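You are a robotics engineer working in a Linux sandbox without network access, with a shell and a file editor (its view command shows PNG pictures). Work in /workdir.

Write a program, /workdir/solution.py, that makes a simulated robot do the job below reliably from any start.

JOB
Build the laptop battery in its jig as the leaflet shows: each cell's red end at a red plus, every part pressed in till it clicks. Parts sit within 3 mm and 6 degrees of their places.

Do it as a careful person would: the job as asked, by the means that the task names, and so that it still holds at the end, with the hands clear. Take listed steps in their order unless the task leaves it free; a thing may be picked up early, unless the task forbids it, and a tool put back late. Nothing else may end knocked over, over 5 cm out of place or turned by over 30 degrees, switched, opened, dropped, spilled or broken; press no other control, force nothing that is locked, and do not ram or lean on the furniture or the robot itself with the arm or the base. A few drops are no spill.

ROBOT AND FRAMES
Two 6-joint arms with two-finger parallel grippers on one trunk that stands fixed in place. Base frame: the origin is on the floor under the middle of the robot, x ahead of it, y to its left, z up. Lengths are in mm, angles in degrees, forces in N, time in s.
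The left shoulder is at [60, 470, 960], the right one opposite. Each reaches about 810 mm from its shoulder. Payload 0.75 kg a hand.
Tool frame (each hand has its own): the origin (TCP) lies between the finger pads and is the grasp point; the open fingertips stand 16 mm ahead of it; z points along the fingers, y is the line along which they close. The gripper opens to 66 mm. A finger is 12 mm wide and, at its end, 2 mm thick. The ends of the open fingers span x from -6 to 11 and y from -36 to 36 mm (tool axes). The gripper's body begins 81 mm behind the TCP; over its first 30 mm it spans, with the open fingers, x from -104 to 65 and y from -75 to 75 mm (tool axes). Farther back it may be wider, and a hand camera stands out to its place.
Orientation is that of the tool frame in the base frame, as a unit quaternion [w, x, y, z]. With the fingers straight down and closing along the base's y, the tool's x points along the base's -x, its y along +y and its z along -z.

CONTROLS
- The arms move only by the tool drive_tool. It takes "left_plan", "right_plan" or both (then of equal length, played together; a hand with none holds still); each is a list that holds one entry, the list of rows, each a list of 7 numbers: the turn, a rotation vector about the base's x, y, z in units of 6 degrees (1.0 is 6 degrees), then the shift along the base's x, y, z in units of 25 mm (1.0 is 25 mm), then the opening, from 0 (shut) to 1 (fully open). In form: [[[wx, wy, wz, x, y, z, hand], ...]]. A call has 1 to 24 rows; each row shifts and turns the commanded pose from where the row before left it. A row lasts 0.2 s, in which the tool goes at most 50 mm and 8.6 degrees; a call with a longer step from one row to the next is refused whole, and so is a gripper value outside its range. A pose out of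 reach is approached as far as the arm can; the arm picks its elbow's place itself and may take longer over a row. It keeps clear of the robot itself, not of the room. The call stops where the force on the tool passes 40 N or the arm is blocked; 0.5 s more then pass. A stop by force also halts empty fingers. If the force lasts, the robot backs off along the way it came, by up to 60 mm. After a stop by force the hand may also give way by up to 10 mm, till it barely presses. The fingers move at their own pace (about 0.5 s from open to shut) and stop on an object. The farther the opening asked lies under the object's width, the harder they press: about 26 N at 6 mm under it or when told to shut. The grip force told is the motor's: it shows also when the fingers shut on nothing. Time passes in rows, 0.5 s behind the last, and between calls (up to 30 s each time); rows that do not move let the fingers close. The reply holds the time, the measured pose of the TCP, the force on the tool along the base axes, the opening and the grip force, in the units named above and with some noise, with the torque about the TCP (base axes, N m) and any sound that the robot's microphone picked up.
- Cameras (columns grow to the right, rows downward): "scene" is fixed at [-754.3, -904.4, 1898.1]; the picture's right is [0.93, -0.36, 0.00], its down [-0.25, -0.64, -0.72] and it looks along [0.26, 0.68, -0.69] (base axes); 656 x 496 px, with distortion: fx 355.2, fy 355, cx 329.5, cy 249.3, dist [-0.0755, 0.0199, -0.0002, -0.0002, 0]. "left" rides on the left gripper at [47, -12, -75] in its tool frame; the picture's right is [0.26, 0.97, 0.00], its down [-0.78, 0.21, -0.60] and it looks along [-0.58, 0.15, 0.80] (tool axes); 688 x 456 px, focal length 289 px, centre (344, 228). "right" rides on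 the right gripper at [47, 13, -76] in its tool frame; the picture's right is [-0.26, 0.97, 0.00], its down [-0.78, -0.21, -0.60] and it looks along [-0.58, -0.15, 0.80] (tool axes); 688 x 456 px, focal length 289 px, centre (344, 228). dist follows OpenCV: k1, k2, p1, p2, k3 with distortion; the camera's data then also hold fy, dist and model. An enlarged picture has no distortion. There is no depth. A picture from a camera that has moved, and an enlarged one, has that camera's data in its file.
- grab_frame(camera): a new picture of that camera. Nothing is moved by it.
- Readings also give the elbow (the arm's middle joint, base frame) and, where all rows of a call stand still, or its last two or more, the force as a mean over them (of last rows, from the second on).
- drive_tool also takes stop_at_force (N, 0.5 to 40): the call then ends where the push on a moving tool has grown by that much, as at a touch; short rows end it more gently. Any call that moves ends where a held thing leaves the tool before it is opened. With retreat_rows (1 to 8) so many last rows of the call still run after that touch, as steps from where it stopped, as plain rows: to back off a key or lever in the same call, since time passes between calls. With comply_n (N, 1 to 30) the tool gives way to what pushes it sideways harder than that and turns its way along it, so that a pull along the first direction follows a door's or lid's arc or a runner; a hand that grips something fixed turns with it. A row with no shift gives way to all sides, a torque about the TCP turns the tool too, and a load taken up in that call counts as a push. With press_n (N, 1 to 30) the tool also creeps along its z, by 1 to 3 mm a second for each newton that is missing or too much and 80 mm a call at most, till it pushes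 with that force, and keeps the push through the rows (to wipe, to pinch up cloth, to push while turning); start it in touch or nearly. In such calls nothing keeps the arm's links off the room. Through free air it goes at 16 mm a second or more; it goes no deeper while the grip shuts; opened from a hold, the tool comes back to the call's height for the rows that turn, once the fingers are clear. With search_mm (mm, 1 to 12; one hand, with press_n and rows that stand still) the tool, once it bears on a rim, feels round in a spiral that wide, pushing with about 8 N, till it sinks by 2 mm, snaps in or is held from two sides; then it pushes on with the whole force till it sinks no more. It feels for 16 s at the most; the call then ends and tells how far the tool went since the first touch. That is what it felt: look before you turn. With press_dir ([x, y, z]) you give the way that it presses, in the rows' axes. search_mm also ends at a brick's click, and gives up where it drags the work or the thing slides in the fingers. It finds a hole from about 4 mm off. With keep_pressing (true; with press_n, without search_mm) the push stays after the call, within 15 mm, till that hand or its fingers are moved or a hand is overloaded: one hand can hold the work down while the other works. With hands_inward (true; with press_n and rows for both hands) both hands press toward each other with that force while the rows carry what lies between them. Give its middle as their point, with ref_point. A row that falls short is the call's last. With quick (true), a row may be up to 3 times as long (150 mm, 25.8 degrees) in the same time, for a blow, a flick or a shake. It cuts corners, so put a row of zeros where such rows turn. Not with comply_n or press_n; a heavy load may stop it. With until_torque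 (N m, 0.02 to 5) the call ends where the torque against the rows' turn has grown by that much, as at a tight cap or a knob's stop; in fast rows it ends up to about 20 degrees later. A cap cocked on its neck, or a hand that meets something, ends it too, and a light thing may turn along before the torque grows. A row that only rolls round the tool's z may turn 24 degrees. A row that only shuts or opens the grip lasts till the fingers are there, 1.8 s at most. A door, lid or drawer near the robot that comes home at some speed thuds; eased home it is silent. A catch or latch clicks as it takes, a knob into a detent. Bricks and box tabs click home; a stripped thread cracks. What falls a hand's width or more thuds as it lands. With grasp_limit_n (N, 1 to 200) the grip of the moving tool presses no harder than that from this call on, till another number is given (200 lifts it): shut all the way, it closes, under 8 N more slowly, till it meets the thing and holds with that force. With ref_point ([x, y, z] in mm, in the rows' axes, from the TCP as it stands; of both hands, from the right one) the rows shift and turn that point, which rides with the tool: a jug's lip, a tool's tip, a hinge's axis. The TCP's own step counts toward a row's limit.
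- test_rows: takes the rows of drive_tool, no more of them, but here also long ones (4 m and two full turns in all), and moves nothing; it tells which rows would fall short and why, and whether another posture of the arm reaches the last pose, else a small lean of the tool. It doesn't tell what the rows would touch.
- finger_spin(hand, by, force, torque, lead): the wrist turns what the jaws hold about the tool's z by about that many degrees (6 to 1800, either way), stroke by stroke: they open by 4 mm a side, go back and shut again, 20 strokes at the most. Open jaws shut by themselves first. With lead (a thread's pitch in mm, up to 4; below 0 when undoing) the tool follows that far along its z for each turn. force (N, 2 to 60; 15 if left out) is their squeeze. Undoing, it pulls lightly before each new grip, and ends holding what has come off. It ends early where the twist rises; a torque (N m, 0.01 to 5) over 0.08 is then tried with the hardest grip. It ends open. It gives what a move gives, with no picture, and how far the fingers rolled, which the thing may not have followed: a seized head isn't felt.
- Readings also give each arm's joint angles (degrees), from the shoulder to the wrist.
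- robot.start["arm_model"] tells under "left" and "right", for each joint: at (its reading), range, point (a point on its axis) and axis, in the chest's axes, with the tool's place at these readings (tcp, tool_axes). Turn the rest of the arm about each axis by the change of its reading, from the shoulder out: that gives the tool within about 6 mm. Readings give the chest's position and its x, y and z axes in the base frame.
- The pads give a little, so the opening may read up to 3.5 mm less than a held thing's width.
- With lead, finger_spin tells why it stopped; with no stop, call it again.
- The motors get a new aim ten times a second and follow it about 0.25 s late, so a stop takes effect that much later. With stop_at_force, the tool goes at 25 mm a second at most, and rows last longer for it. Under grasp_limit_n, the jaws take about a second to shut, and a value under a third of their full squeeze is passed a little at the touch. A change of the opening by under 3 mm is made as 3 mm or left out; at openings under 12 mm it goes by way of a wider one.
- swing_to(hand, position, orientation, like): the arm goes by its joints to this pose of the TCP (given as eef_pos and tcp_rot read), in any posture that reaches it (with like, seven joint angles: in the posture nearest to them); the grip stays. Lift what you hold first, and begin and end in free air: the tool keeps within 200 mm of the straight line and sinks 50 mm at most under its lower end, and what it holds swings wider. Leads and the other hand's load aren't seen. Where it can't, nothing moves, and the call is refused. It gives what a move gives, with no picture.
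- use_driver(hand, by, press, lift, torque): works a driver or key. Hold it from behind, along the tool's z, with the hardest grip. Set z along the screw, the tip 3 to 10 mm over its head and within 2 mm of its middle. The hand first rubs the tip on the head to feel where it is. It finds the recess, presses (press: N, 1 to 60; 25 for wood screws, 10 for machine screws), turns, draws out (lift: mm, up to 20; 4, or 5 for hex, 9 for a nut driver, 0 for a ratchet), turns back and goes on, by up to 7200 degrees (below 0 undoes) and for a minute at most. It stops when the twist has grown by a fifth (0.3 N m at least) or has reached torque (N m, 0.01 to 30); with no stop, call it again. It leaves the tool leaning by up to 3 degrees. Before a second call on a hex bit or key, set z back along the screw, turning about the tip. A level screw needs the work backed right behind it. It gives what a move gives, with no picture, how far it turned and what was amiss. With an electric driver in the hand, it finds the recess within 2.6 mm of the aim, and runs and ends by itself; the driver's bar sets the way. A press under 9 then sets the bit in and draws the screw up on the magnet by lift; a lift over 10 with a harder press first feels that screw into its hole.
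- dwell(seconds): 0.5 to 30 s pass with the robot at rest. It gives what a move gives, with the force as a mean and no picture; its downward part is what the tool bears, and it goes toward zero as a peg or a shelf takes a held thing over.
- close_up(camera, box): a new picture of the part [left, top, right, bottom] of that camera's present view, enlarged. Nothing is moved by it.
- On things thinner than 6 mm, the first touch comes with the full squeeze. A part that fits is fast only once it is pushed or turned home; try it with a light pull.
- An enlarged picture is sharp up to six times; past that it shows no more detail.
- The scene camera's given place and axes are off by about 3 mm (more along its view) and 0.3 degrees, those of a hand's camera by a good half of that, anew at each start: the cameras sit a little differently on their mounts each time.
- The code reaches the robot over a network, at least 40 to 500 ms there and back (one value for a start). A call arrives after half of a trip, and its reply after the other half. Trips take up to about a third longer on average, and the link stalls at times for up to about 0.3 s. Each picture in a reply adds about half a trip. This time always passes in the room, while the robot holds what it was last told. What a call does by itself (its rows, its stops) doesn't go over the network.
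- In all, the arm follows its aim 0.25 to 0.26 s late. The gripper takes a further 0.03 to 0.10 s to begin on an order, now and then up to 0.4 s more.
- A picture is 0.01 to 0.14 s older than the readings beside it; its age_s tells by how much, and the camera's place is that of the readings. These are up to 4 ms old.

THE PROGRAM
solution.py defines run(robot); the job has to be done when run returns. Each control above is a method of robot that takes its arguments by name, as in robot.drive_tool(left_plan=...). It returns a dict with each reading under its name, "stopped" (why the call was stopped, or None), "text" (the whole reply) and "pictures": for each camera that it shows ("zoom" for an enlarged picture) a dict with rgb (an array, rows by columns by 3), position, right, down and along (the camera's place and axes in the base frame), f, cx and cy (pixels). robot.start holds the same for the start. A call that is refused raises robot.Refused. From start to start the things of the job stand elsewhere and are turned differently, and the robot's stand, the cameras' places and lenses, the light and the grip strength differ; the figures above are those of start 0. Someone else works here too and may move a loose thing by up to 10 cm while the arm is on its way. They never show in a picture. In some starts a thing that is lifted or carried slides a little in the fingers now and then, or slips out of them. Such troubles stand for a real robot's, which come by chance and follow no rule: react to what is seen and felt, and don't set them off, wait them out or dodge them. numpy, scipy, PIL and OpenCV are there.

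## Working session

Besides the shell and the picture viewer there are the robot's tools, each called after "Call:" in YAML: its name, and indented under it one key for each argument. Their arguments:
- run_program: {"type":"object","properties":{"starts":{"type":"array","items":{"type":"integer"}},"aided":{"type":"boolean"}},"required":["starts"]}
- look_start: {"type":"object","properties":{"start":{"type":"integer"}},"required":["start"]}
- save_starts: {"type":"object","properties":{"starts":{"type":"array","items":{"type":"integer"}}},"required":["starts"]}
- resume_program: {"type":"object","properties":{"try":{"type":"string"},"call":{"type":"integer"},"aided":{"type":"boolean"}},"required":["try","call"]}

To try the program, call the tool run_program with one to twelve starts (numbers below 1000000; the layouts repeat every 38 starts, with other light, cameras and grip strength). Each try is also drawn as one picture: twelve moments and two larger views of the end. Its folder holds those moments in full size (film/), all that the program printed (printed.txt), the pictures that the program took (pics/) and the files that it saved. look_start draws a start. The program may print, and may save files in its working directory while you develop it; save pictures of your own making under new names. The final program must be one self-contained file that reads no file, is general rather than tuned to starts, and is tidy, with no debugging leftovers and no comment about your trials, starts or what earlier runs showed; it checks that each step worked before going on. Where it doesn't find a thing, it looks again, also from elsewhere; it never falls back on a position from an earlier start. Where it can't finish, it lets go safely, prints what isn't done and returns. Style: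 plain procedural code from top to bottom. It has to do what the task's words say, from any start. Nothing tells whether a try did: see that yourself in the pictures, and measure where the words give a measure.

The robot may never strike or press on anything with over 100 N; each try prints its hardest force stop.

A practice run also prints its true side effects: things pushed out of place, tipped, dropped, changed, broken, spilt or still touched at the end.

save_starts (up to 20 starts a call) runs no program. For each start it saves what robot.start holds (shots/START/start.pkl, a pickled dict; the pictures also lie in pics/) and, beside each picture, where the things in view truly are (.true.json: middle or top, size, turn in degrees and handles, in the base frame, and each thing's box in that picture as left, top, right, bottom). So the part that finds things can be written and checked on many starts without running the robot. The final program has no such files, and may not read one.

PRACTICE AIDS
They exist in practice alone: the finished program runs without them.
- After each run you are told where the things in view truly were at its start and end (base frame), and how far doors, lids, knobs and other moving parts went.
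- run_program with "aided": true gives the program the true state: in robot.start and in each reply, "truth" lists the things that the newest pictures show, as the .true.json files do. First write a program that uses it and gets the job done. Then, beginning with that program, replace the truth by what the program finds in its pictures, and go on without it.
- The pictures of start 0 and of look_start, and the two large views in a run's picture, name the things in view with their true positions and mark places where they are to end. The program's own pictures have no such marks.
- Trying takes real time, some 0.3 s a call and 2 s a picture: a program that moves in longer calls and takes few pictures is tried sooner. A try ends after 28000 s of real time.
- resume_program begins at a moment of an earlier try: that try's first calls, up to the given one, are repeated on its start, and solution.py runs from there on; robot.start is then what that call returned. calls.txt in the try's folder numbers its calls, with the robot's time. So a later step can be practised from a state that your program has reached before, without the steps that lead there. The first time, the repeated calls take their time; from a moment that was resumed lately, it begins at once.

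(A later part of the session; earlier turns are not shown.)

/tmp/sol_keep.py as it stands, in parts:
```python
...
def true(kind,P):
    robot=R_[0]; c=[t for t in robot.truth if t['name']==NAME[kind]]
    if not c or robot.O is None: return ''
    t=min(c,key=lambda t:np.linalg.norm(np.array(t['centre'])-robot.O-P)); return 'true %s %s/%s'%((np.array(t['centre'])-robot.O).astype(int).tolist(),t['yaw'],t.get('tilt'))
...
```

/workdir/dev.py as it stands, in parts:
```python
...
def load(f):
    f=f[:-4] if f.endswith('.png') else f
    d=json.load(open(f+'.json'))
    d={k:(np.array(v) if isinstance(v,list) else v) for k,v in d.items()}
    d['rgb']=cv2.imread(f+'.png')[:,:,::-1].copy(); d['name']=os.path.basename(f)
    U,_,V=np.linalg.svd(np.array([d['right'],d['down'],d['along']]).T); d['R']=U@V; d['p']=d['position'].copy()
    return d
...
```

```bash
cd /workdir && grep -v "look \|settle\| spot" runs/037_start86/trace.txt | awk '$1>100 && $1<426' | cut -c1-190
```

```text
110    held first_grasp share 0.90 seen 209 sur 0.8 paint 0.54/0.56 w 4.0 d [-0.07 -0.02  0.14] [-0.88  0.12 -0.15] at [-17.82 219.84  65.56] true [-18, 220, 66] -174.0/76
110 PLAN controller [-17.82 219.84  65.56] 1.2 l w5 tip[0, -33, 4] a[-0.0, 0.7, -0.7]
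113    held first_grasp share 0.91 seen 215 sur 0.2 paint 0.47/0.44 w 4.0 d [ 0.03 -0.37  0.12] [-0.56  0.11  0.  ] at [22.39 -4.14 43.86] true [22, -4, 44] -90.0/6
113        shell share 0.81 seen 791 sur 0.0 [ 0.    0.   -0.01 -0.01 -0.01  0.  ]
127      lower want [-2.86  2.25  3.99] is [-3.55 -0.38 -0.35 -1.85 -2.18 10.77] F [-8.1  7.9  6.7]
128      lower want [-0.   0.5  2. ] is [-0.43 -0.06  0.01  0.77 -0.6   4.99] F [-8.8 11.1  5.2]
130    held grasp share 0.88 seen 214 sur 0.2 paint 0.43/0.56 w 4.0 d [ 0.12 -0.35  0.24] [-0.49  0.09  0.  ] at [22.14 -0.87 16.88] true [22, -1, 18] -90.0/2
130 in 3.454681969382014
139    seen controller share 0.70 seen 179 sur 7.4 paint 0.65/0.44 [  0.65   0.04 179.39  23.44   0.37  12.2 ] true [22, 0, 16] -90.0/4
141    seen controller share 0.89 seen 160 sur 3.5 paint 0.68/0.52 [  -2.8    -3.81 -179.35   22.85   -0.66   14.7 ] true [22, 0, 16] -90.0/4
141 evidence 1.6113202706566343
144    seen controller share 0.84 seen 320 sur 0.4 paint 0.71/0.60 [  5.02   5.25 179.79  22.55  -0.51  14.95] true [22, 0, 16] -90.0/4
144 evidence 3.9807506415242035
144 off 6.564979515169586 False False 0
144 PLAN controller [22.55 -0.51 14.95] 0.1 r w5 tip[0, 0, 1] a[0.0, -0.0, -1.0]
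147    pick share 0.84 seen 234 sur 5.1 paint 0.66/0.50 [22.2  -1.01 15.8 ] true [22, 0, 16] -90.0/4
155    held first_grasp share 0.77 seen 161 sur 0.2 paint 0.29/0.19 w 4.0 d [-0.28 -0.24 -0.12] [ 0.35  0.03 -0.04] at [22.2  -0.68 43.84] true [22, -1, 44] -90.0/4
155 PLAN controller [22.2  -0.68 43.84] 0.0 r w5 tip[0, 1, 2] a[0.0, -0.0, -1.0]
158    held first_grasp share 0.81 seen 168 sur 0.4 paint 0.37/0.19 w 4.0 d [-0.18 -0.67  0.06] [0.39 0.11 0.15] at [20.75 -2.66 37.1 ] true [21, -3, 36] 90.0/6
158        shell share 0.75 seen 613 sur 0.1 [-0.   -0.   -0.08  0.07 -0.04  0.01]
172      lower want [-2.87  2.25  3.99] is [-3.07 -0.01 -0.18  1.02  1.25  5.51] F [0.6 0.7 3.6]
173   !! ['heard: snap'] None right [22.35  1.15 15.33] [4.3 4.  7.7]
173      lower want [ 0.   0.5 -1.5] is [-0.5  -0.04  0.09  0.78  0.4   0.98] F [4.3 4.  7.7]
179    seen controller share 0.86 seen 154 sur 0.8 paint 0.67/0.44 [ 0.1   0.14 -0.27 22.14 -0.07 11.96] true [22, 0, 12] 90.0/0
179 off 0.15988059586449735 True True 0
189      touch [21.47 -0.07 21.01] tip [21.82 -0.05 21.2 ] F [1.5 1.3 2.9]
190      push 5.0 tip [21.82 -0.14 20.79] F [ 1.  -0.7  8.4]
191      push 9.5 tip [21.69 -0.16 20.78] F [ 2.7  1.8 10.2]
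192      push 14.0 tip [21.68 -0.17 20.68] F [ 1.3  0.2 12.9]
193      push 18.5 tip [21.72 -0.05 20.7 ] F [ 3.8  3.9 15.9]
194      push 23.0 tip [21.63  0.05 20.39] F [ 3.1  3.2 18.4]
195      push 27.5 tip [21.67  0.08 20.32] F [ 5.   4.  21.8]
196      push 32.0 tip [21.71  0.08 20.21] F [ 4.5  3.1 24.2]
201    seen controller share 0.78 seen 179 sur 1.4 paint 0.65/0.44 [-0.05  0.81 -0.36 22.01  0.17 12.28] true [22, 0, 12] 90.0/0
201 off 0.09491065106247899 True True 1
201 ========= controller [21.4  0.  12. ] cpu 36 t 432.7
203    seen connector share 0.98 seen 53 sur 0.1 paint 0.66/1.00 [-75.83  66.03  76.27 -91.34  64.19   5.82] true [-91, 64, 5] -171.0/90
203 evidence 3.8741605795519023
206    seen connector share 0.98 seen 104 sur 0.3 paint 0.77/1.00 [-75.84  64.78  76.35 -91.16  63.82   5.03] true [-91, 64, 5] -171.0/90
206 evidence 5.795515583807739
206 off 150.44329734049808 False False 0
206 PLAN connector [-91.16  63.82   5.03] 4.8 l w17 tip[1, 9, 0] a[1.0, -0.3, 0.0] | r w11 tip[0, -10, 4] a[0.0, 0.3, -1.0] @[-14, 221, 65]
214    pick share 1.00 seen 54 sur 0.2 paint 0.86/1.00 [-91.09  63.93   5.28] true [-91, 64, 5] -171.0/90
225    held first_grasp share 0.98 seen 64 sur 0.9 paint 0.85/0.92 w 16.0 d [-1.52 -0.61  0.12] [0.12 0.32 0.08] at [-89.91  65.    32.29] true [-90, 65, 32] -171.0/90
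225 PLAN connector [-89.91  65.    32.29] 4.3 l w17 tip[1, 9, 0] a[1.0, -0.3, 0.0] | r w11 tip[0, -10, 4] a[0.0, 0.3, -1.0] @[-83, 42, 65]
228    held first_grasp share 0.88 seen 65 sur 0.3 paint 0.85/0.92 w 16.0 d [-0.7  -0.07 -0.18] [ 0.3  -0.02 -0.07] at [-81.49  42.57  67.04] true [-82, 43, 67] 35.0/70
233    offer share 0.94 seen 51 sur 1.1 paint 0.15/0.73 [ 0.22  1.22  0.09 -0.9   0.02 -0.27] [-81.66  43.3   67.74] true [-82, 43, 67] 35.0/70
235    offer share 1.00 seen 62 sur 0.5 paint 0.15/0.73 [ 0.05 -0.98 -0.2   0.21 -0.11  0.17] [-81.51  42.42  66.93] true [-82, 43, 67] 35.0/70
243        refused [ 27.93  38.43 105.58  81.75  69.09 136.51]
251    held first_grasp share 0.98 seen 64 sur 0.7 paint 0.19/0.91 w 10.0 d [-0.54  0.8  -0.69] [-0.25 -0.18 -0.19] at [-81.41  42.44  66.22] true [-81, 43, 66] 35.0/70
251 PLAN connector [-81.41  42.44  66.22] 0.0 r w11 tip[0, -10, 4] a[-0.0, 0.2, -1.0]
253    held first_grasp share 1.00 seen 65 sur 0.6 paint 0.60/0.77 w 10.0 d [-0.86 -0.72 -0.48] [-0.18 -0.1  -0.05] at [37.11 -0.11 42.76] true [37, 0, 43] 90.0/1
253        shell share 0.83 seen 846 sur 0.0 [ 0.    0.01 -0.01 -0.    0.05  0.01]
258      lower want [0. 0. 9.] is [-0.04 -0.02  0.1  -0.54  0.5   8.51] F [1.5 0.4 3.7]
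259      lower want [ 0.   0.  -1.5] is [ 0.16 -0.2   0.52 -0.13  0.76  4.78] F [-2.5 -3.1 11. ]
261    held grasp share 1.00 seen 63 sur 0.1 paint 0.80/0.77 w 10.0 d [-0.84 -0.72 -0.51] [-0.24 -0.15 -0.1 ] at [36.63  0.7  16.21] true [37, 1, 17] 91.0/2
261 in 4.791990970409047
262      push 5.0 tip [ 37.   -11.54  16.17] F [ 1.6 -1.2 10.3]
263      push 9.5 tip [ 36.98 -11.82  15.69] F [ 0.3 -2.4 10.4]
264      push 14.0 tip [ 37.01 -11.79  15.67] F [-1.  -2.2 13.8]
265      push 18.5 tip [ 36.92 -11.86  15.54] F [-4.1 -4.  16.2]
266      push 23.0 tip [ 36.92 -11.87  15.44] F [-3.2 -2.6 20.2]
268 PLAN connector [36.93 -1.73 42.6 ] 0.0 r w11 tip[0, -11, 4] a[-0.0, 0.3, -1.0]
270    held first_grasp share 0.83 seen 65 sur 1.1 paint 0.72/0.55 w 10.0 d [-0.91 -0.32 -1.07] [-0.52 -0.16 -0.12] at [36.58  0.08 40.32] true [37, 2, 43] 90.0/9
270        shell share 0.83 seen 829 sur 0.1 [ 0.    0.01 -0.04 -0.06  0.08  0.  ]
284      lower want [-0.   -0.25  9.  ] is [-0.2  -0.04 -0.25 -0.11 -0.29  9.26] F [1.3 1.1 3.6]
285      lower want [-0.   -0.25 -1.5 ] is [-0.13 -0.16  0.07  0.01 -0.15  1.12] F [ 1.1 -0.9  5.6]
287    held grasp share 0.85 seen 52 sur 0.0 paint 0.74/0.64 w 10.0 d [-0.88 -0.3  -1.06] [-0.53 -0.15 -0.13] at [36.76  0.19 12.53] true [37, 2, 15] 89.0/10
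287 in 1.0763573190922788
288      push 5.0 tip [37.16 -9.85 16.35] F [0.5 0.4 7.1]
289      push 9.5 tip [37.17 -9.65 15.68] F [2.9 1.2 9. ]
290      push 14.0 tip [37.11 -9.78 15.43] F [-4.4 -2.4 12.5]
291      push 18.5 tip [37.02 -9.75 15.19] F [-1.5 -2.3 15.8]
292      push 23.0 tip [36.82 -9.84 15.19] F [ 1.  -0.6 18.8]
298    seen connector share 0.70 seen 47 sur 1.5 paint 0.81/0.82 [-0.07  0.22  0.   37.31  0.73 11.69] true [36, 2, 14] 89.0/12
300    seen connector share 0.80 seen 60 sur 1.0 paint 0.81/0.82 [ 1.77 -1.13 -0.1  36.43  1.07 12.58] true [36, 2, 14] 89.0/12
300 evidence 3.761994531533319
300 off 1.8999523530658269 True False 0
307      touch [36.43  1.07 21.08] tip [36.54  1.56 23.01] F [1.1 0.3 5.9]
308      push 5.0 tip [36.55  1.56 22.87] F [0.9 0.9 7.4]
309      push 9.5 tip [36.54  1.56 22.78] F [ 0.  -1.2 11.9]
310      push 14.0 tip [36.68  1.52 22.7 ] F [-3.6 -4.5 14.7]
311      push 18.5 tip [36.7   1.5  22.62] F [-2.4 -1.9 18. ]
312      push 23.0 tip [36.69  1.59 22.62] F [ 0.2 -0.9 20. ]
313      push 27.5 tip [36.78  1.59 22.53] F [ 0.  -1.8 23.3]
314      push 32.0 tip [36.78  1.58 22.53] F [ 1.5 -0.5 25.4]
319    seen connector share 0.82 seen 50 sur 1.1 paint 0.81/0.82 [ 0.22 -0.12 -0.7  36.9   0.76 12.51] true [36, 2, 14] 89.0/12
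319 off 1.3661522652719071 True False 1
329      touch [36.9  11.61 21.01] tip [37.01 12.63 25.31] F [ 0.6 -0.7  8.6]
330      push 5.0 tip [37.1  12.53 25.22] F [ 1.6  0.8 12.3]
331      push 9.5 tip [37.05 11.92 25.01] F [ 3.9  1.2 16.6]
332      push 14.0 tip [37.07 11.95 24.99] F [-4.8 -3.2 17.1]
333      push 18.5 tip [37.07 11.94 24.89] F [-5.3 -5.7 20.8]
334      push 23.0 tip [37.07 11.94 24.8 ] F [ 0.6 -1.5 23.8]
335      push 27.5 tip [37.15 11.93 24.8 ] F [-4.3 -4.3 25.1]
336      push 32.0 tip [37.15 11.93 24.71] F [-0.7 -1.8 27.3]
341    seen connector share 0.82 seen 50 sur 0.3 paint 0.81/0.82 [ 0.24 -0.1  -0.48 36.96  0.78 12.49] true [37, 2, 14] 89.0/12
341 off 1.3720720830000996 True False 2
348      touch [ 36.96 -10.07  20.99] tip [36.26 -9.74 21.93] F [2.  1.6 3.4]
349      push 5.0 tip [36.38 -9.78 20.35] F [6.3 3.9 9.2]
350      push 9.5 tip [36.29 -9.87 20.25] F [-2.2 -1.7  9.6]
351      push 14.0 tip [36.28 -9.78 20.25] F [-0.3 -0.1 11.7]
352      push 18.5 tip [36.28 -9.79 20.16] F [-0.6 -0.2 16.1]
353      push 23.0 tip [36.28 -9.79 20.07] F [-1.  -1.5 19.4]
354      push 27.5 tip [36.3  -9.77 20.04] F [ 2.2  1.4 21.3]
355      push 32.0 tip [36.37 -9.81 19.95] F [-0.4 -0.1 25. ]
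360    seen connector share 0.87 seen 46 sur 0.3 paint 0.81/0.82 [ 0.18 -0.1  -0.4  36.71  0.77 12.48] true [36, 2, 14] 90.0/12
360 off 1.2931658579737866 True False 3
367      touch [36.71  0.77 20.98] tip [37.21  1.3  22.84] F [2.1 0.5 4. ]
368      push 5.0 tip [37.28  1.37 22.66] F [0.9 0.5 7.5]
369      push 9.5 tip [37.3   1.4  22.54] F [ 1.8 -0.3 10.6]
370      push 14.0 tip [37.28  1.27 22.48] F [-1.2 -2.  14. ]
371      push 18.5 tip [37.27  1.31 22.39] F [-2.7 -3.1 17.4]
372      push 23.0 tip [37.29  1.34 22.37] F [-1.1 -1.7 20.2]
373      push 27.5 tip [37.24  1.26 22.34] F [-1.3 -1.9 23. ]
374      push 32.0 tip [37.18  1.25 22.35] F [-5.4 -4.8 23.9]
375      push 36.5 tip [37.28  1.26 22.22] F [-2.4 -2.7 26.9]
376      push 41.0 tip [37.27  1.25 22.12] F [ 1.2  0.9 31.1]
381    seen connector share 1.00 seen 60 sur 3.2 paint 0.81/0.82 [-0.28 -4.64 -2.12 37.61  0.35 11.99] true [36, 2, 14] 90.0/12
381 evidence 3.8041781896140265
381 off 1.586802850481695 True False 4
381 PLAN connector [37.61  0.35 11.99] 0.0 r w31 tip[0, 0, 1] a[0.0, 0.0, -1.0]
384    pick share 0.71 seen 65 sur 2.4 paint 0.74/0.95 [38.06  0.75 11.84] true [36, 2, 14] 90.0/12
392    held first_grasp share 0.81 seen 80 sur 2.5 paint 0.73/0.59 w 30.8 d [-1.93  2.39  0.24] [-0.51  0.04 -0.44] at [37.63  0.08 40.73] true [36, 1, 44] 89.0/8
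392 PLAN connector [37.63  0.08 40.73] 0.0 r w31 tip[0, 0, 1] a[0.0, -0.0, -1.0]
394    held first_grasp share 0.76 seen 86 sur 2.6 paint 0.73/0.59 w 30.8 d [-1.92  2.27  0.23] [-0.48  0.01 -0.53] at [36.24  0.78 41.57] true [34, 2, 44] 92.0/3
394    held grasp share 0.92 seen 101 sur 1.4 paint 0.73/0.57 w 30.8 d [-4.53  1.71 -0.95] [ 0.56  0.33 -3.04] at [35.09  1.18 44.02] true [34, 2, 44] 92.0/3
394        shell share 0.79 seen 1352 sur 0.0 [ 0.01  0.   -0.02 -0.02  0.07 -0.  ]
402      lower want [-0.  0. 10.] is [-0.1  -0.12  0.02 -0.17  0.16 10.3 ] F [2.8 0.5 2.8]
403      lower want [-0.  0.  2.] is [-0.1  -0.21  0.08  0.18  0.5   2.52] F [-0.5 -0.7  3.7]
405    held grasp share 0.91 seen 66 sur 0.3 paint 0.48/0.67 w 30.0 d [ 0.11  0.   -0.13] [ 0.03 -0.07 -0.  ] at [36.77  0.38 13.67] true [36, 1, 14] 90.0/3
405 in 0.41920242874620095
410    seen connector share 1.00 seen 44 sur 0.4 paint 0.81/0.82 [-0.02 -0.15  0.32 36.87 -0.31 11.64] true [36, 0, 13] 91.0/0
410 off 0.4265655385815396 True False 0
417      touch [36.87 -0.31 20.14] tip [37.12  0.13 21.04] F [0.9 0.1 4.4]
418      push 5.0 tip [37.12  0.1  20.94] F [2.2 0.5 7. ]
419      push 9.5 tip [37.21  0.21 20.73] F [ 2.3  0.7 10. ]
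420   !! ['heard: snap'] None right [37.47  0.51 19.82] [ 1.5  0.3 11.8]
420      push 14.0 tip [37.47  0.51 19.82] F [ 1.5  0.3 11.8]
425    seen connector share 1.00 seen 47 sur 0.4 paint 0.81/0.82 [-0.05 -0.19  0.43 36.91 -0.01 11.59] true [36, 1, 12] 91.0/0
425 off 0.3793349523495033 True True 1
425 ========= connector [36.7  0.  11.5] cpu 57 t 748.9
```

```bash
cd /workdir && grep -v "look \|settle\| spot\|push" runs/030_start8/trace.txt | awk '$1>700' | cut -c1-200; for d in runs/037*; do echo "$d $(grep 'seen lid' $d/trace.txt | tail -n 1 | cut -c1-170)"; done
```

```text
{'OPENBLAS_NUM_THREADS': '1', 'OMP_NUM_THREADS': '1'} 2
705    seen cell share 0.97 seen 94 sur 0.5 paint 0.36/0.94 [ -0.23   0.    -0.11 -15.34  71.48  11.8 ] true [-15, 71, 12] -90.0/2
705 off 0.24676632851867247 True True 1
705 ========= cell [-15.5  71.   12. ] cpu 130 t 1348.4
711    seen lid share 0.99 seen 260 sur 0.2 paint 0.87/0.84 [  -0.25    0.34   -1.3   162.86 -106.78    6.39] true [163, -107, 7] 89.0/0
711 evidence -1.920623305210095
714    seen lid share 0.99 seen 511 sur 0.0 paint 0.93/0.97 [  -0.23    0.08  178.74  162.89 -106.74    6.27] true [163, -107, 7] 89.0/0
714 evidence 3.7692062151944046
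714 off 376.7320858841518 False False 0
714 PLAN lid [ 162.89 -106.74    6.27] 9.1 r w56 tip[0, 16, 1] a[0.0, -0.5, -0.9] | l w56 tip[0, -12, 3] a[0.0, 0.7, 0.7] @[-85, -113, 135] | r w56 tip[0, 30, 1] a[0.0, 0.5, -0.9] @[-74, -105, 65]
719    pick share 0.99 seen 250 sur 0.7 paint 0.80/0.66 [ 162.72 -106.84    6.6 ] true [163, -107, 7] 89.0/0
733    held first_grasp share 0.98 seen 262 sur 1.0 paint 0.76/0.53 w 55.5 d [0.19 0.48 0.13] [ 1.08 -0.03 -0.05] at [ 160.79 -107.11   30.81] true [161, -107, 31] 89.0/0
733 PLAN lid [ 160.79 -107.11   30.81] 8.6 r w56 tip[0, 16, 2] a[-0.0, -0.5, -0.9] | l w56 tip[0, -12, 3] a[0.0, 0.7, 0.7] @[-85, -112, 135] | r w56 tip[0, 30, 1] a[0.0, 0.5, -0.9] @[-77, -16, 65]
736    held first_grasp share 0.98 seen 264 sur 0.7 paint 0.63/0.47 w 55.5 d [-0.08  0.57 -0.09] [ 0.94 -0.02 -0.07] at [ -86.41 -113.45  136.2 ] true [-86, -113, 136] 32.0/88
741    offer share 0.99 seen 140 sur 0.6 paint 0.12/0.48 [ 0.48 -0.14  0.09 -0.29 -0.59 -0.86] [ -86.45 -112.41  135.89] true [-87, -113, 136] 32.0/88
743    offer share 1.00 seen 138 sur 0.7 paint 0.22/0.45 [ 0.47 -0.15  0.1  -0.23 -0.57 -0.97] [ -86.56 -112.31  135.93] true [-87, -113, 136] 32.0/88
760    held first_grasp share 0.98 seen 95 sur 3.9 paint 0.01/0.55 w 55.5 d [ 1.1  -0.29  0.85] [-1.23 -0.49  0.62] at [ -85.15 -114.72  135.32] true [-86, -113, 135] 32.0/89
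760 PLAN lid [ -85.15 -114.72  135.32] 4.1 l w56 tip[0, -12, 1] a[-0.0, 0.7, 0.7] | r w56 tip[0, 30, 1] a[0.0, 0.5, -0.9] @[-73, -105, 65]
762    held first_grasp share 0.97 seen 93 sur 4.1 paint 0.17/0.52 w 55.9 d [ 1.37 -2.73 -1.77] [ 0.49 -0.62  0.04] at [ -93.64 -117.51   95.75] true [-93, -117, 97] 55.0/59
762 PLAN lid [ -93.64 -117.51   95.75] 4.1 l w56 tip[0, -13, 3] a[-0.0, 0.7, 0.7] | r w56 tip[0, 30, 1] a[0.0, 0.5, -0.9] @[-76, -15, 65]
764    held first_grasp share 0.53 seen 94 sur 1.5 paint -0.15/0.55 w 56.6 d [ 1.11 -2.75 -0.81] [-0.3  -0.37  0.4 ] at [-88.61 -36.4   77.81] true [-88, -42, 82] 61.0/50
764    held grasp share 0.99 seen 109 sur 15.4 paint 0.03/0.64 w 56.6 d [  7.98 -27.31   2.23] [-6.09 -0.15 11.38] at [-88.44 -48.82  77.48] true [-88, -42, 82] 61.0/50
764    held grasp share 0.86 seen 111 sur 5.8 paint -0.05/0.65 w 56.6 d [  6.52 -26.11   0.51] [-11.77   0.24   6.  ] at [-84.96 -46.84  84.21] true [-88, -42, 82] 61.0/50
764 PLAN lid [-88.44 -48.82  77.48] 4.3 l w56 tip[2, -19, -2] a[-0.1, 0.9, 0.3] | r w56 tip[0, 30, 1] a[0.0, 0.3, -1.0] @[-76, -15, 65]
765   !! [] stopped in row 7 (left hand): the held thing left the tool; the commanded pose is now the measured one left [-38.09  27.37  37.13] [0.6 0.1 0. ]
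766    held first_grasp share 0.22 seen 64 sur 4.5 paint 0.12/0.48 w 16.3 d [ 4.09 -0.41 -0.58] [-0.46 -1.71  0.02] at [-46.36  13.64  25.89] true [-68, -35, 52] 63.0/94
766    held grasp share 0.00 seen 0 sur 13.5 paint 0.40/0.75 w 16.3 d [  1.47 -33.06   2.58] [-4.5  -0.73  4.96] at [-45.08   7.31  25.84] true [-68, -35, 52] 63.0/94
766    held grasp share 0.00 seen 0 sur 2.3 paint 0.25/0.62 w 16.3 d [  1.91 -33.1   -0.96] [-5.49 -0.85  7.71] at [-45.46   4.48  25.23] true [-68, -35, 52] 63.0/94
766    TRAVEL lack 2.8 room -24.5 [-25.77  25.  ] left
768   !! [] stopped in row 24 (left hand): the force on the tool passed its limit at 40 N (the readings are from after the stop); the commanded pose is now the measured one left [120.67  38.17 167.8 ]
768 put down [104.66  38.21 170.77]
773    seen lid share 0.97 seen 77 sur 0.0 paint 0.81/0.69 [ 179.26   15.48    0.4   105.02 -113.2     5.02] true [106, -113, 7] -80.0/180
773 evidence 0.0
780    seen lid share 0.95 seen 297 sur 0.8 paint 0.89/0.97 [ 179.34   15.33    0.12  106.08 -112.92    6.36] true [106, -113, 7] -80.0/180
780 evidence 0.0
782    seen lid share 0.89 seen 425 sur 0.0 paint 0.87/1.00 [-179.2   -15.49    0.03  105.92 -113.17    6.49] true [106, -113, 7] -80.0/180
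782 evidence 0.0
785    seen lid share 0.90 seen 446 sur 0.0 paint 0.86/1.00 [-179.17  -15.46    0.09  105.99 -113.18    6.47] true [106, -113, 7] -80.0/180
785 evidence 0.0
788    seen lid share 0.91 seen 456 sur 0.0 paint 0.84/1.00 [-179.05  -15.62   -0.08  105.86 -113.14    6.24] true [106, -113, 7] -80.0/180
788 evidence 0.0
788 off 367.89848502285844 False False 0
788 PLAN lid [ 105.86 -113.14    6.24] 4.2 r w56 tip[0, 14, 3] a[0.0, -0.5, 0.9] | l w56 tip[0, -30, -1] a[0.0, -0.3, -1.0] @[-85, -22, 65]
792    pick share 1.00 seen 127 sur 2.1 paint 0.81/0.66 [ 105.89 -112.58    7.06] true [106, -113, 7] -80.0/180
803    held first_grasp share 1.00 seen 100 sur 0.2 paint 0.68/0.57 w 55.5 d [ 0.45  0.04 -0.18] [ 0.19 -0.08 -0.16] at [ 103.23 -114.84   33.4 ] true [103, -114, 33] -80.0/179
803 PLAN lid [ 103.23 -114.84   33.4 ] 4.0 r w56 tip[0, 13, 3] a[0.0, -0.5, 0.9] | l w56 tip[0, -30, -1] a[0.0, -0.3, -1.0] @[-85, -22, 65]
807    held first_grasp share 0.47 seen 113 sur 1.8 paint 0.08/0.53 w 56.2 d [ 1.15  2.99 -0.85] [ 0.42 -0.45 -0.54] at [-91.62 -17.56  75.63] true [-92, -13, 82] -61.0/46
807    held grasp share 1.00 seen 97 sur 5.5 paint -0.22/0.53 w 56.2 d [ -2.5  -21.65   2.57] [-4.68  1.13  5.53] at [-92.81 -11.05  80.28] true [-92, -13, 82] -61.0/46
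811    offer share 0.98 seen 301 sur 5.6 paint 0.59/0.38 [-2.1   1.53 -0.38  0.4   2.05  1.18] [-93.41 -11.47  79.39] true [-93, -12, 79] -62.0/44
813    offer share 0.98 seen 326 sur 6.6 paint 0.56/0.40 [-2.33  1.83 -0.44  0.16  2.08  1.22] [-93.3  -11.44  79.07] true [-93, -12, 79] -63.0/44
827    held first_grasp share 0.99 seen 315 sur 22.5 paint 0.53/0.68 w 55.5 d [-1.76  3.61 -0.55] [-1.3   0.18 -1.31] at [-93.5  -12.19  77.05] true [-93, -13, 77] -63.0/43
827 PLAN lid [-93.5  -12.19  77.05] 0.0 l w56 tip[0, -29, 0] a[0.0, -0.2, -1.0]
830    held first_grasp share 1.00 seen 316 sur 22.2 paint 0.61/0.68 w 55.5 d [-1.73  3.68 -0.52] [-1.32  0.18 -1.25] at [-1.58  0.47 42.  ] true [-1, 1, 42] 90.0/0
830        shell share 0.00 seen 0 sur 0.0 [0. 0. 0. 0. 0. 0.]
844      lower want [0. 0. 5.] is [-0.2   0.    0.26  0.38 -0.33  6.1 ] F [ 1.5 -2.   2.3]
845      lower want [ 0.   0.  -1.5] is [-0.2   0.03  0.17  0.27 -0.41  1.63] F [-0.6  1.   6.2]
847    held grasp share 0.98 seen 312 sur 1.5 paint 0.69/0.55 w 55.5 d [-1.69  3.45 -0.52] [-1.32  0.15 -1.63] at [ 0.15 -0.31 20.09] true [1, 0, 20] 90.0/0
847 in 0.7904434036784611
851   !! ['heard: snap'] None left [  0.71 -29.5   18.91] [-2.2  1.8 16.8]
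857    seen lid share 1.00 seen 260 sur 0.2 paint 0.76/0.56 [ 0.11 -0.1   0.23  0.08 -0.06 18.75] true [1, 0, 19] 90.0/0
857 off 0.0 True True 0
857 ========= lid [ 0.   0.  18.5] cpu 158 t 1694.5
runs/037_start45 668    seen lid share 1.00 seen 265 sur 0.5 paint 0.78/0.59 [ 0.23 -0.13 -0.09  0.08 -0.56 18.93] true [0, -1, 19] -90.0/0
runs/037_start56 823    seen lid share 1.00 seen 272 sur 0.1 paint 0.72/0.61 [-0.05 -0.04  0.18  0.23 -0.06 18.46] true [0, 0, 19] -90.0/0
runs/037_start76 
runs/037_start77 714    seen lid share 1.00 seen 270 sur 0.1 paint 0.77/0.58 [ 0.08  0.12 -0.1  -0.03  0.2  18.42] true [0, 0, 19] -90.0/0
runs/037_start78 750    seen lid share 0.99 seen 254 sur 0.5 paint 0.73/0.62 [-0.02 -0.29 -0.22  0.32 -0.32 18.59] true [0, 0, 19] -90.0/0
runs/037_start79 746    seen lid share 0.97 seen 282 sur 0.8 paint 0.75/0.55 [ 0.01  0.28  0.08  0.58  0.32 18.46] true [0, 0, 19] -90.0/0
runs/037_start8 841    seen lid share 0.97 seen 233 sur 0.4 paint 0.77/0.56 [-0.03 -0.15 -0.06  0.24 -0.41 18.6 ] true [0, -1, 19] -90.0/0
runs/037_start80 757    seen lid share 0.97 seen 288 sur 1.9 paint 0.75/0.56 [ 0.03  0.24 -0.08  0.15 -0.05 18.66] true [0, 0, 19] -90.0/0
runs/037_start81 767    seen lid share 0.99 seen 266 sur 0.3 paint 0.78/0.59 [-0.09 -0.06 -0.25  0.18 -0.16 18.74] true [0, 0, 19] -90.0/0
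runs/037_start82 847    seen lid share 0.97 seen 280 sur 0.4 paint 0.79/0.62 [-0.13  0.03 -0.27  0.36 -0.31 18.58] true [0, 0, 19] -90.0/0
runs/037_start85 775    seen lid share 1.00 seen 261 sur 0.3 paint 0.76/0.56 [-0.09 -0.2  -0.07  0.17 -0.32 18.73] true [0, 0, 19] -90.0/0
runs/037_start86 917    seen lid share 0.98 seen 256 sur 0.4 paint 0.76/0.56 [-0.04 -0.24 -0.09  0.17  0.14 18.87] true [0, 1, 19] -90.0/0
```

```bash
cd /workdir && python - <<'E'
import json,glob,collections
for s in range(20):
    T={}
    for f in glob.glob('shots/%d/pics/*.true.json'%s):
        d=json.load(open(f)); d=d if isinstance(d,list) else d.get('things',d)
        for t in d: T[(t['name'],tuple(t['centre']))]=t
    print(s,[(k[0][:14],t.get('yaw'),t.get('tilt')) for k,t in T.items() if k[0] in('battery lid','controller board','battery connector','contact plate')])
E
grep -v "look \|settle\| spot\|push" runs/037_start8/trace.txt | awk '$1>737' | cut -c1-220
```

```text
0 [('controller boa', -52.0, 90), ('battery connec', 149.0, 90), ('contact plate', -90.0, 0), ('contact plate', -90.0, 0), ('battery lid', -95.0, 0)]
1 [('controller boa', 84.0, 91), ('battery connec', -76.0, 90), ('contact plate', -90.0, 0), ('contact plate', -90.0, 0), ('battery lid', 106.0, 0)]
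2 [('controller boa', 8.0, 90), ('battery connec', 166.0, 90), ('contact plate', -90.0, 0), ('contact plate', -90.0, 0), ('battery lid', -72.0, 7)]
3 [('controller boa', -161.0, 90), ('battery connec', 42.0, 90), ('contact plate', -90.0, 0), ('contact plate', -90.0, 0), ('battery lid', -65.0, 0)]
4 [('controller boa', 97.0, 90), ('battery connec', -164.0, 90), ('contact plate', -90.0, 0), ('contact plate', -90.0, 0), ('battery lid', 92.0, 0)]
5 [('controller boa', -52.0, 90), ('battery connec', -14.0, 90), ('contact plate', -90.0, 0), ('contact plate', -90.0, 0), ('battery lid', -135.0, 0)]
6 [('controller boa', 141.0, 90), ('battery connec', -102.0, 180), ('contact plate', -90.0, 0), ('contact plate', -90.0, 0), ('battery lid', -93.0, 10)]
7 [('controller boa', 83.0, 90), ('battery connec', -67.0, 90), ('contact plate', -90.0, 0), ('contact plate', -90.0, 0), ('battery lid', -100.0, 0)]
8 [('controller boa', -84.0, 121), ('battery connec', 117.0, 90), ('contact plate', -90.0, 0), ('contact plate', -90.0, 0), ('battery lid', 89.0, 0)]
9 [('controller boa', -65.0, 104), ('battery connec', 137.0, 79), ('contact plate', -90.0, 0), ('contact plate', -90.0, 0), ('battery lid', 56.0, 0)]
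10 [('battery connec', -171.0, 90), ('contact plate', -90.0, 0), ('battery lid', 126.0, 5)]
11 [('controller boa', -124.0, 90), ('battery connec', 36.0, 90), ('contact plate', -90.0, 0), ('contact plate', -90.0, 0), ('battery lid', 98.0, 0)]
12 [('controller boa', 85.0, 90), ('battery connec', 83.0, 90), ('contact plate', -90.0, 0), ('contact plate', -90.0, 0), ('battery lid', 39.0, 0)]
13 [('controller boa', 89.0, 90), ('battery connec', 120.0, 90), ('contact plate', -90.0, 0), ('contact plate', -90.0, 0), ('battery lid', 133.0, 0)]
14 [('controller boa', -13.0, 101), ('battery connec', 13.0, 90), ('contact plate', -90.0, 0), ('contact plate', -90.0, 0), ('battery lid', -91.0, 0)]
15 [('controller boa', 4.0, 90), ('battery connec', -63.0, 113), ('contact plate', -90.0, 0), ('contact plate', -90.0, 0), ('battery lid', 91.0, 0)]
16 [('controller boa', 74.0, 90), ('battery connec', -26.0, 90), ('contact plate', -90.0, 0), ('contact plate', -90.0, 0), ('battery lid', 110.0, 7)]
17 [('controller boa', -81.0, 90), ('battery connec', 170.0, 90), ('contact plate', -90.0, 0), ('contact plate', -90.0, 0), ('battery lid', 96.0, 0)]
18 [('controller boa', -31.0, 90), ('battery connec', -98.0, 90), ('contact plate', -90.0, 0), ('contact plate', -90.0, 0), ('battery lid', 66.0, 0)]
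19 [('controller boa', -100.0, 90), ('battery connec', -116.0, 90), ('contact plate', -90.0, 0), ('contact plate', -90.0, 0), ('battery lid', -122.0, 0)]
{'OPENBLAS_NUM_THREADS': '1', 'OMP_NUM_THREADS': '1'} 2
743    seen lid share 1.00 seen 254 sur 0.1 paint 0.69/0.94 [  -0.11   -0.26   -1.27  162.9  -106.53    6.31] true [163, -107, 7] 89.0/0
743 evidence -1.6134440605443297
746    seen lid share 1.00 seen 534 sur 0.0 paint 0.84/1.00 [  -0.03   -0.04  178.74  162.9  -106.59    6.09] true [163, -107, 7] 89.0/0
746 evidence 3.619813877729744
746 off 376.61235366387837 False False 0
746 PLAN lid [ 162.9  -106.59    6.09] 9.9 r w56 tip[0, 16, 1] a[0.0, -0.5, -0.9] | l w56 tip[0, -12, 3] a[0.0, 0.7, 0.7] @[-97, -105, 135] | r w56 tip[0, 30, 1] a[0.0, 0.5, -0.9] @[-73, -105, 135]
749    pick share 1.00 seen 247 sur 0.7 paint 0.79/0.62 [ 162.81 -106.69    6.57] true [163, -107, 7] 89.0/0
760    held first_grasp share 0.98 seen 258 sur 0.4 paint 0.76/0.53 w 55.5 d [ 0.36  0.29 -0.33] [ 0.64 -0.16 -0.16] at [ 159.89 -107.7    31.1 ] true [160, -108, 31] 89.0/0
760 PLAN lid [ 159.89 -107.7    31.1 ] 9.3 r w56 tip[0, 15, 1] a[-0.0, -0.5, -0.9] | l w56 tip[0, -12, 3] a[0.0, 0.7, 0.7] @[-96, -105, 135] | r w56 tip[0, 30, 1] a[0.0, 0.5, -0.9] @[-73, -105, 135]
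763    held first_grasp share 0.96 seen 258 sur 0.2 paint 0.58/0.50 w 55.5 d [ 0.    0.45 -0.44] [ 0.37 -0.13 -0.19] at [ -96.9  -104.85  135.1 ] true [-97, -104, 135] 37.0/85
768    offer share 1.00 seen 138 sur 0.5 paint 0.15/0.45 [ 0.52 -0.08  0.15 -0.04 -0.45 -0.73] [ -96.96 -103.99  135.05] true [-97, -104, 135] 37.0/85
770    offer share 0.99 seen 140 sur 0.7 paint 0.22/0.48 [ 0.58 -0.1   0.16 -0.13 -0.41 -1.01] [ -97.15 -103.79  134.92] true [-97, -104, 135] 37.0/85
784    held first_grasp share 1.00 seen 94 sur 4.8 paint 0.08/0.55 w 55.5 d [ 1.26 -0.53  0.98] [-1.45 -0.49  0.76] at [ -95.42 -105.96  134.41] true [-97, -104, 134] 37.0/85
784 PLAN lid [ -95.42 -105.96  134.41] 4.8 l w56 tip[0, -11, 0] a[-0.0, 0.7, 0.7] | r w56 tip[0, 30, 1] a[0.0, 0.5, -0.9] @[-76, -15, 135]
786    held first_grasp share 0.98 seen 93 sur 1.2 paint 0.36/0.52 w 55.5 d [-0.34 -0.76 -0.57] [ 0.65  0.06 -0.25] at [-76.49 -10.93 135.48] true [-76, -11, 136] 12.0/93
791    offer share 0.99 seen 233 sur 0.3 paint 0.46/0.52 [-0.61  0.34  0.04 -0.13 -0.42  0.31] [-75.99 -11.14 135.64] true [-76, -11, 136] 12.0/93
793    offer share 0.98 seen 238 sur 0.3 paint 0.42/0.46 [-0.48  0.52  0.05  0.3  -0.39  0.07] [-76.28 -11.06 136.03] true [-76, -11, 136] 12.0/93
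807    held first_grasp share 0.95 seen 235 sur 0.2 paint 0.36/0.40 w 55.5 d [-0.22  0.47  0.28] [ 0.06  0.05 -0.38] at [-76.22 -11.11 134.74] true [-76, -11, 135] 12.0/93
807 PLAN lid [-76.22 -11.11 134.74] 0.1 r w56 tip[0, 30, 1] a[0.0, 0.5, -0.9]
810    held first_grasp share 0.95 seen 235 sur 0.2 paint 0.52/0.36 w 55.5 d [-0.19  0.5   0.31] [ 0.03  0.06 -0.37] at [ 1.83  0.35 43.71] true [2, -1, 44] -90.0/1
810        shell share 0.00 seen 0 sur 0.0 [0. 0. 0. 0. 0. 0.]
824      lower want [0. 0. 5.] is [ 0.06  0.13 -0.    0.1   0.01  5.81] F [-0.1  0.7  3.6]
825      lower want [ 0.   0.  -1.5] is [ 0.14  0.11 -0.09  0.44  0.12  1.55] F [-2.5 -2.3  5.6]
827    held grasp share 0.95 seen 238 sur 1.0 paint 0.49/0.40 w 55.5 d [-0.16  0.88  0.25] [-0.04  0.03 -0.59] at [ 0.32  0.83 20.  ] true [0, -1, 20] -90.0/0
827 in 1.3180511496096918
831   !! ['heard: snap'] None right [ 0.4  31.05 19.62] [ 1.   2.9 14.4]
841    seen lid share 0.97 seen 233 sur 0.4 paint 0.77/0.56 [-0.03 -0.15 -0.06  0.24 -0.41 18.6 ] true [0, -1, 19] -90.0/0
841 off 0.0 True True 0
841 ========= lid [ 0.   0.  18.5] cpu 185 t 1704.9
```

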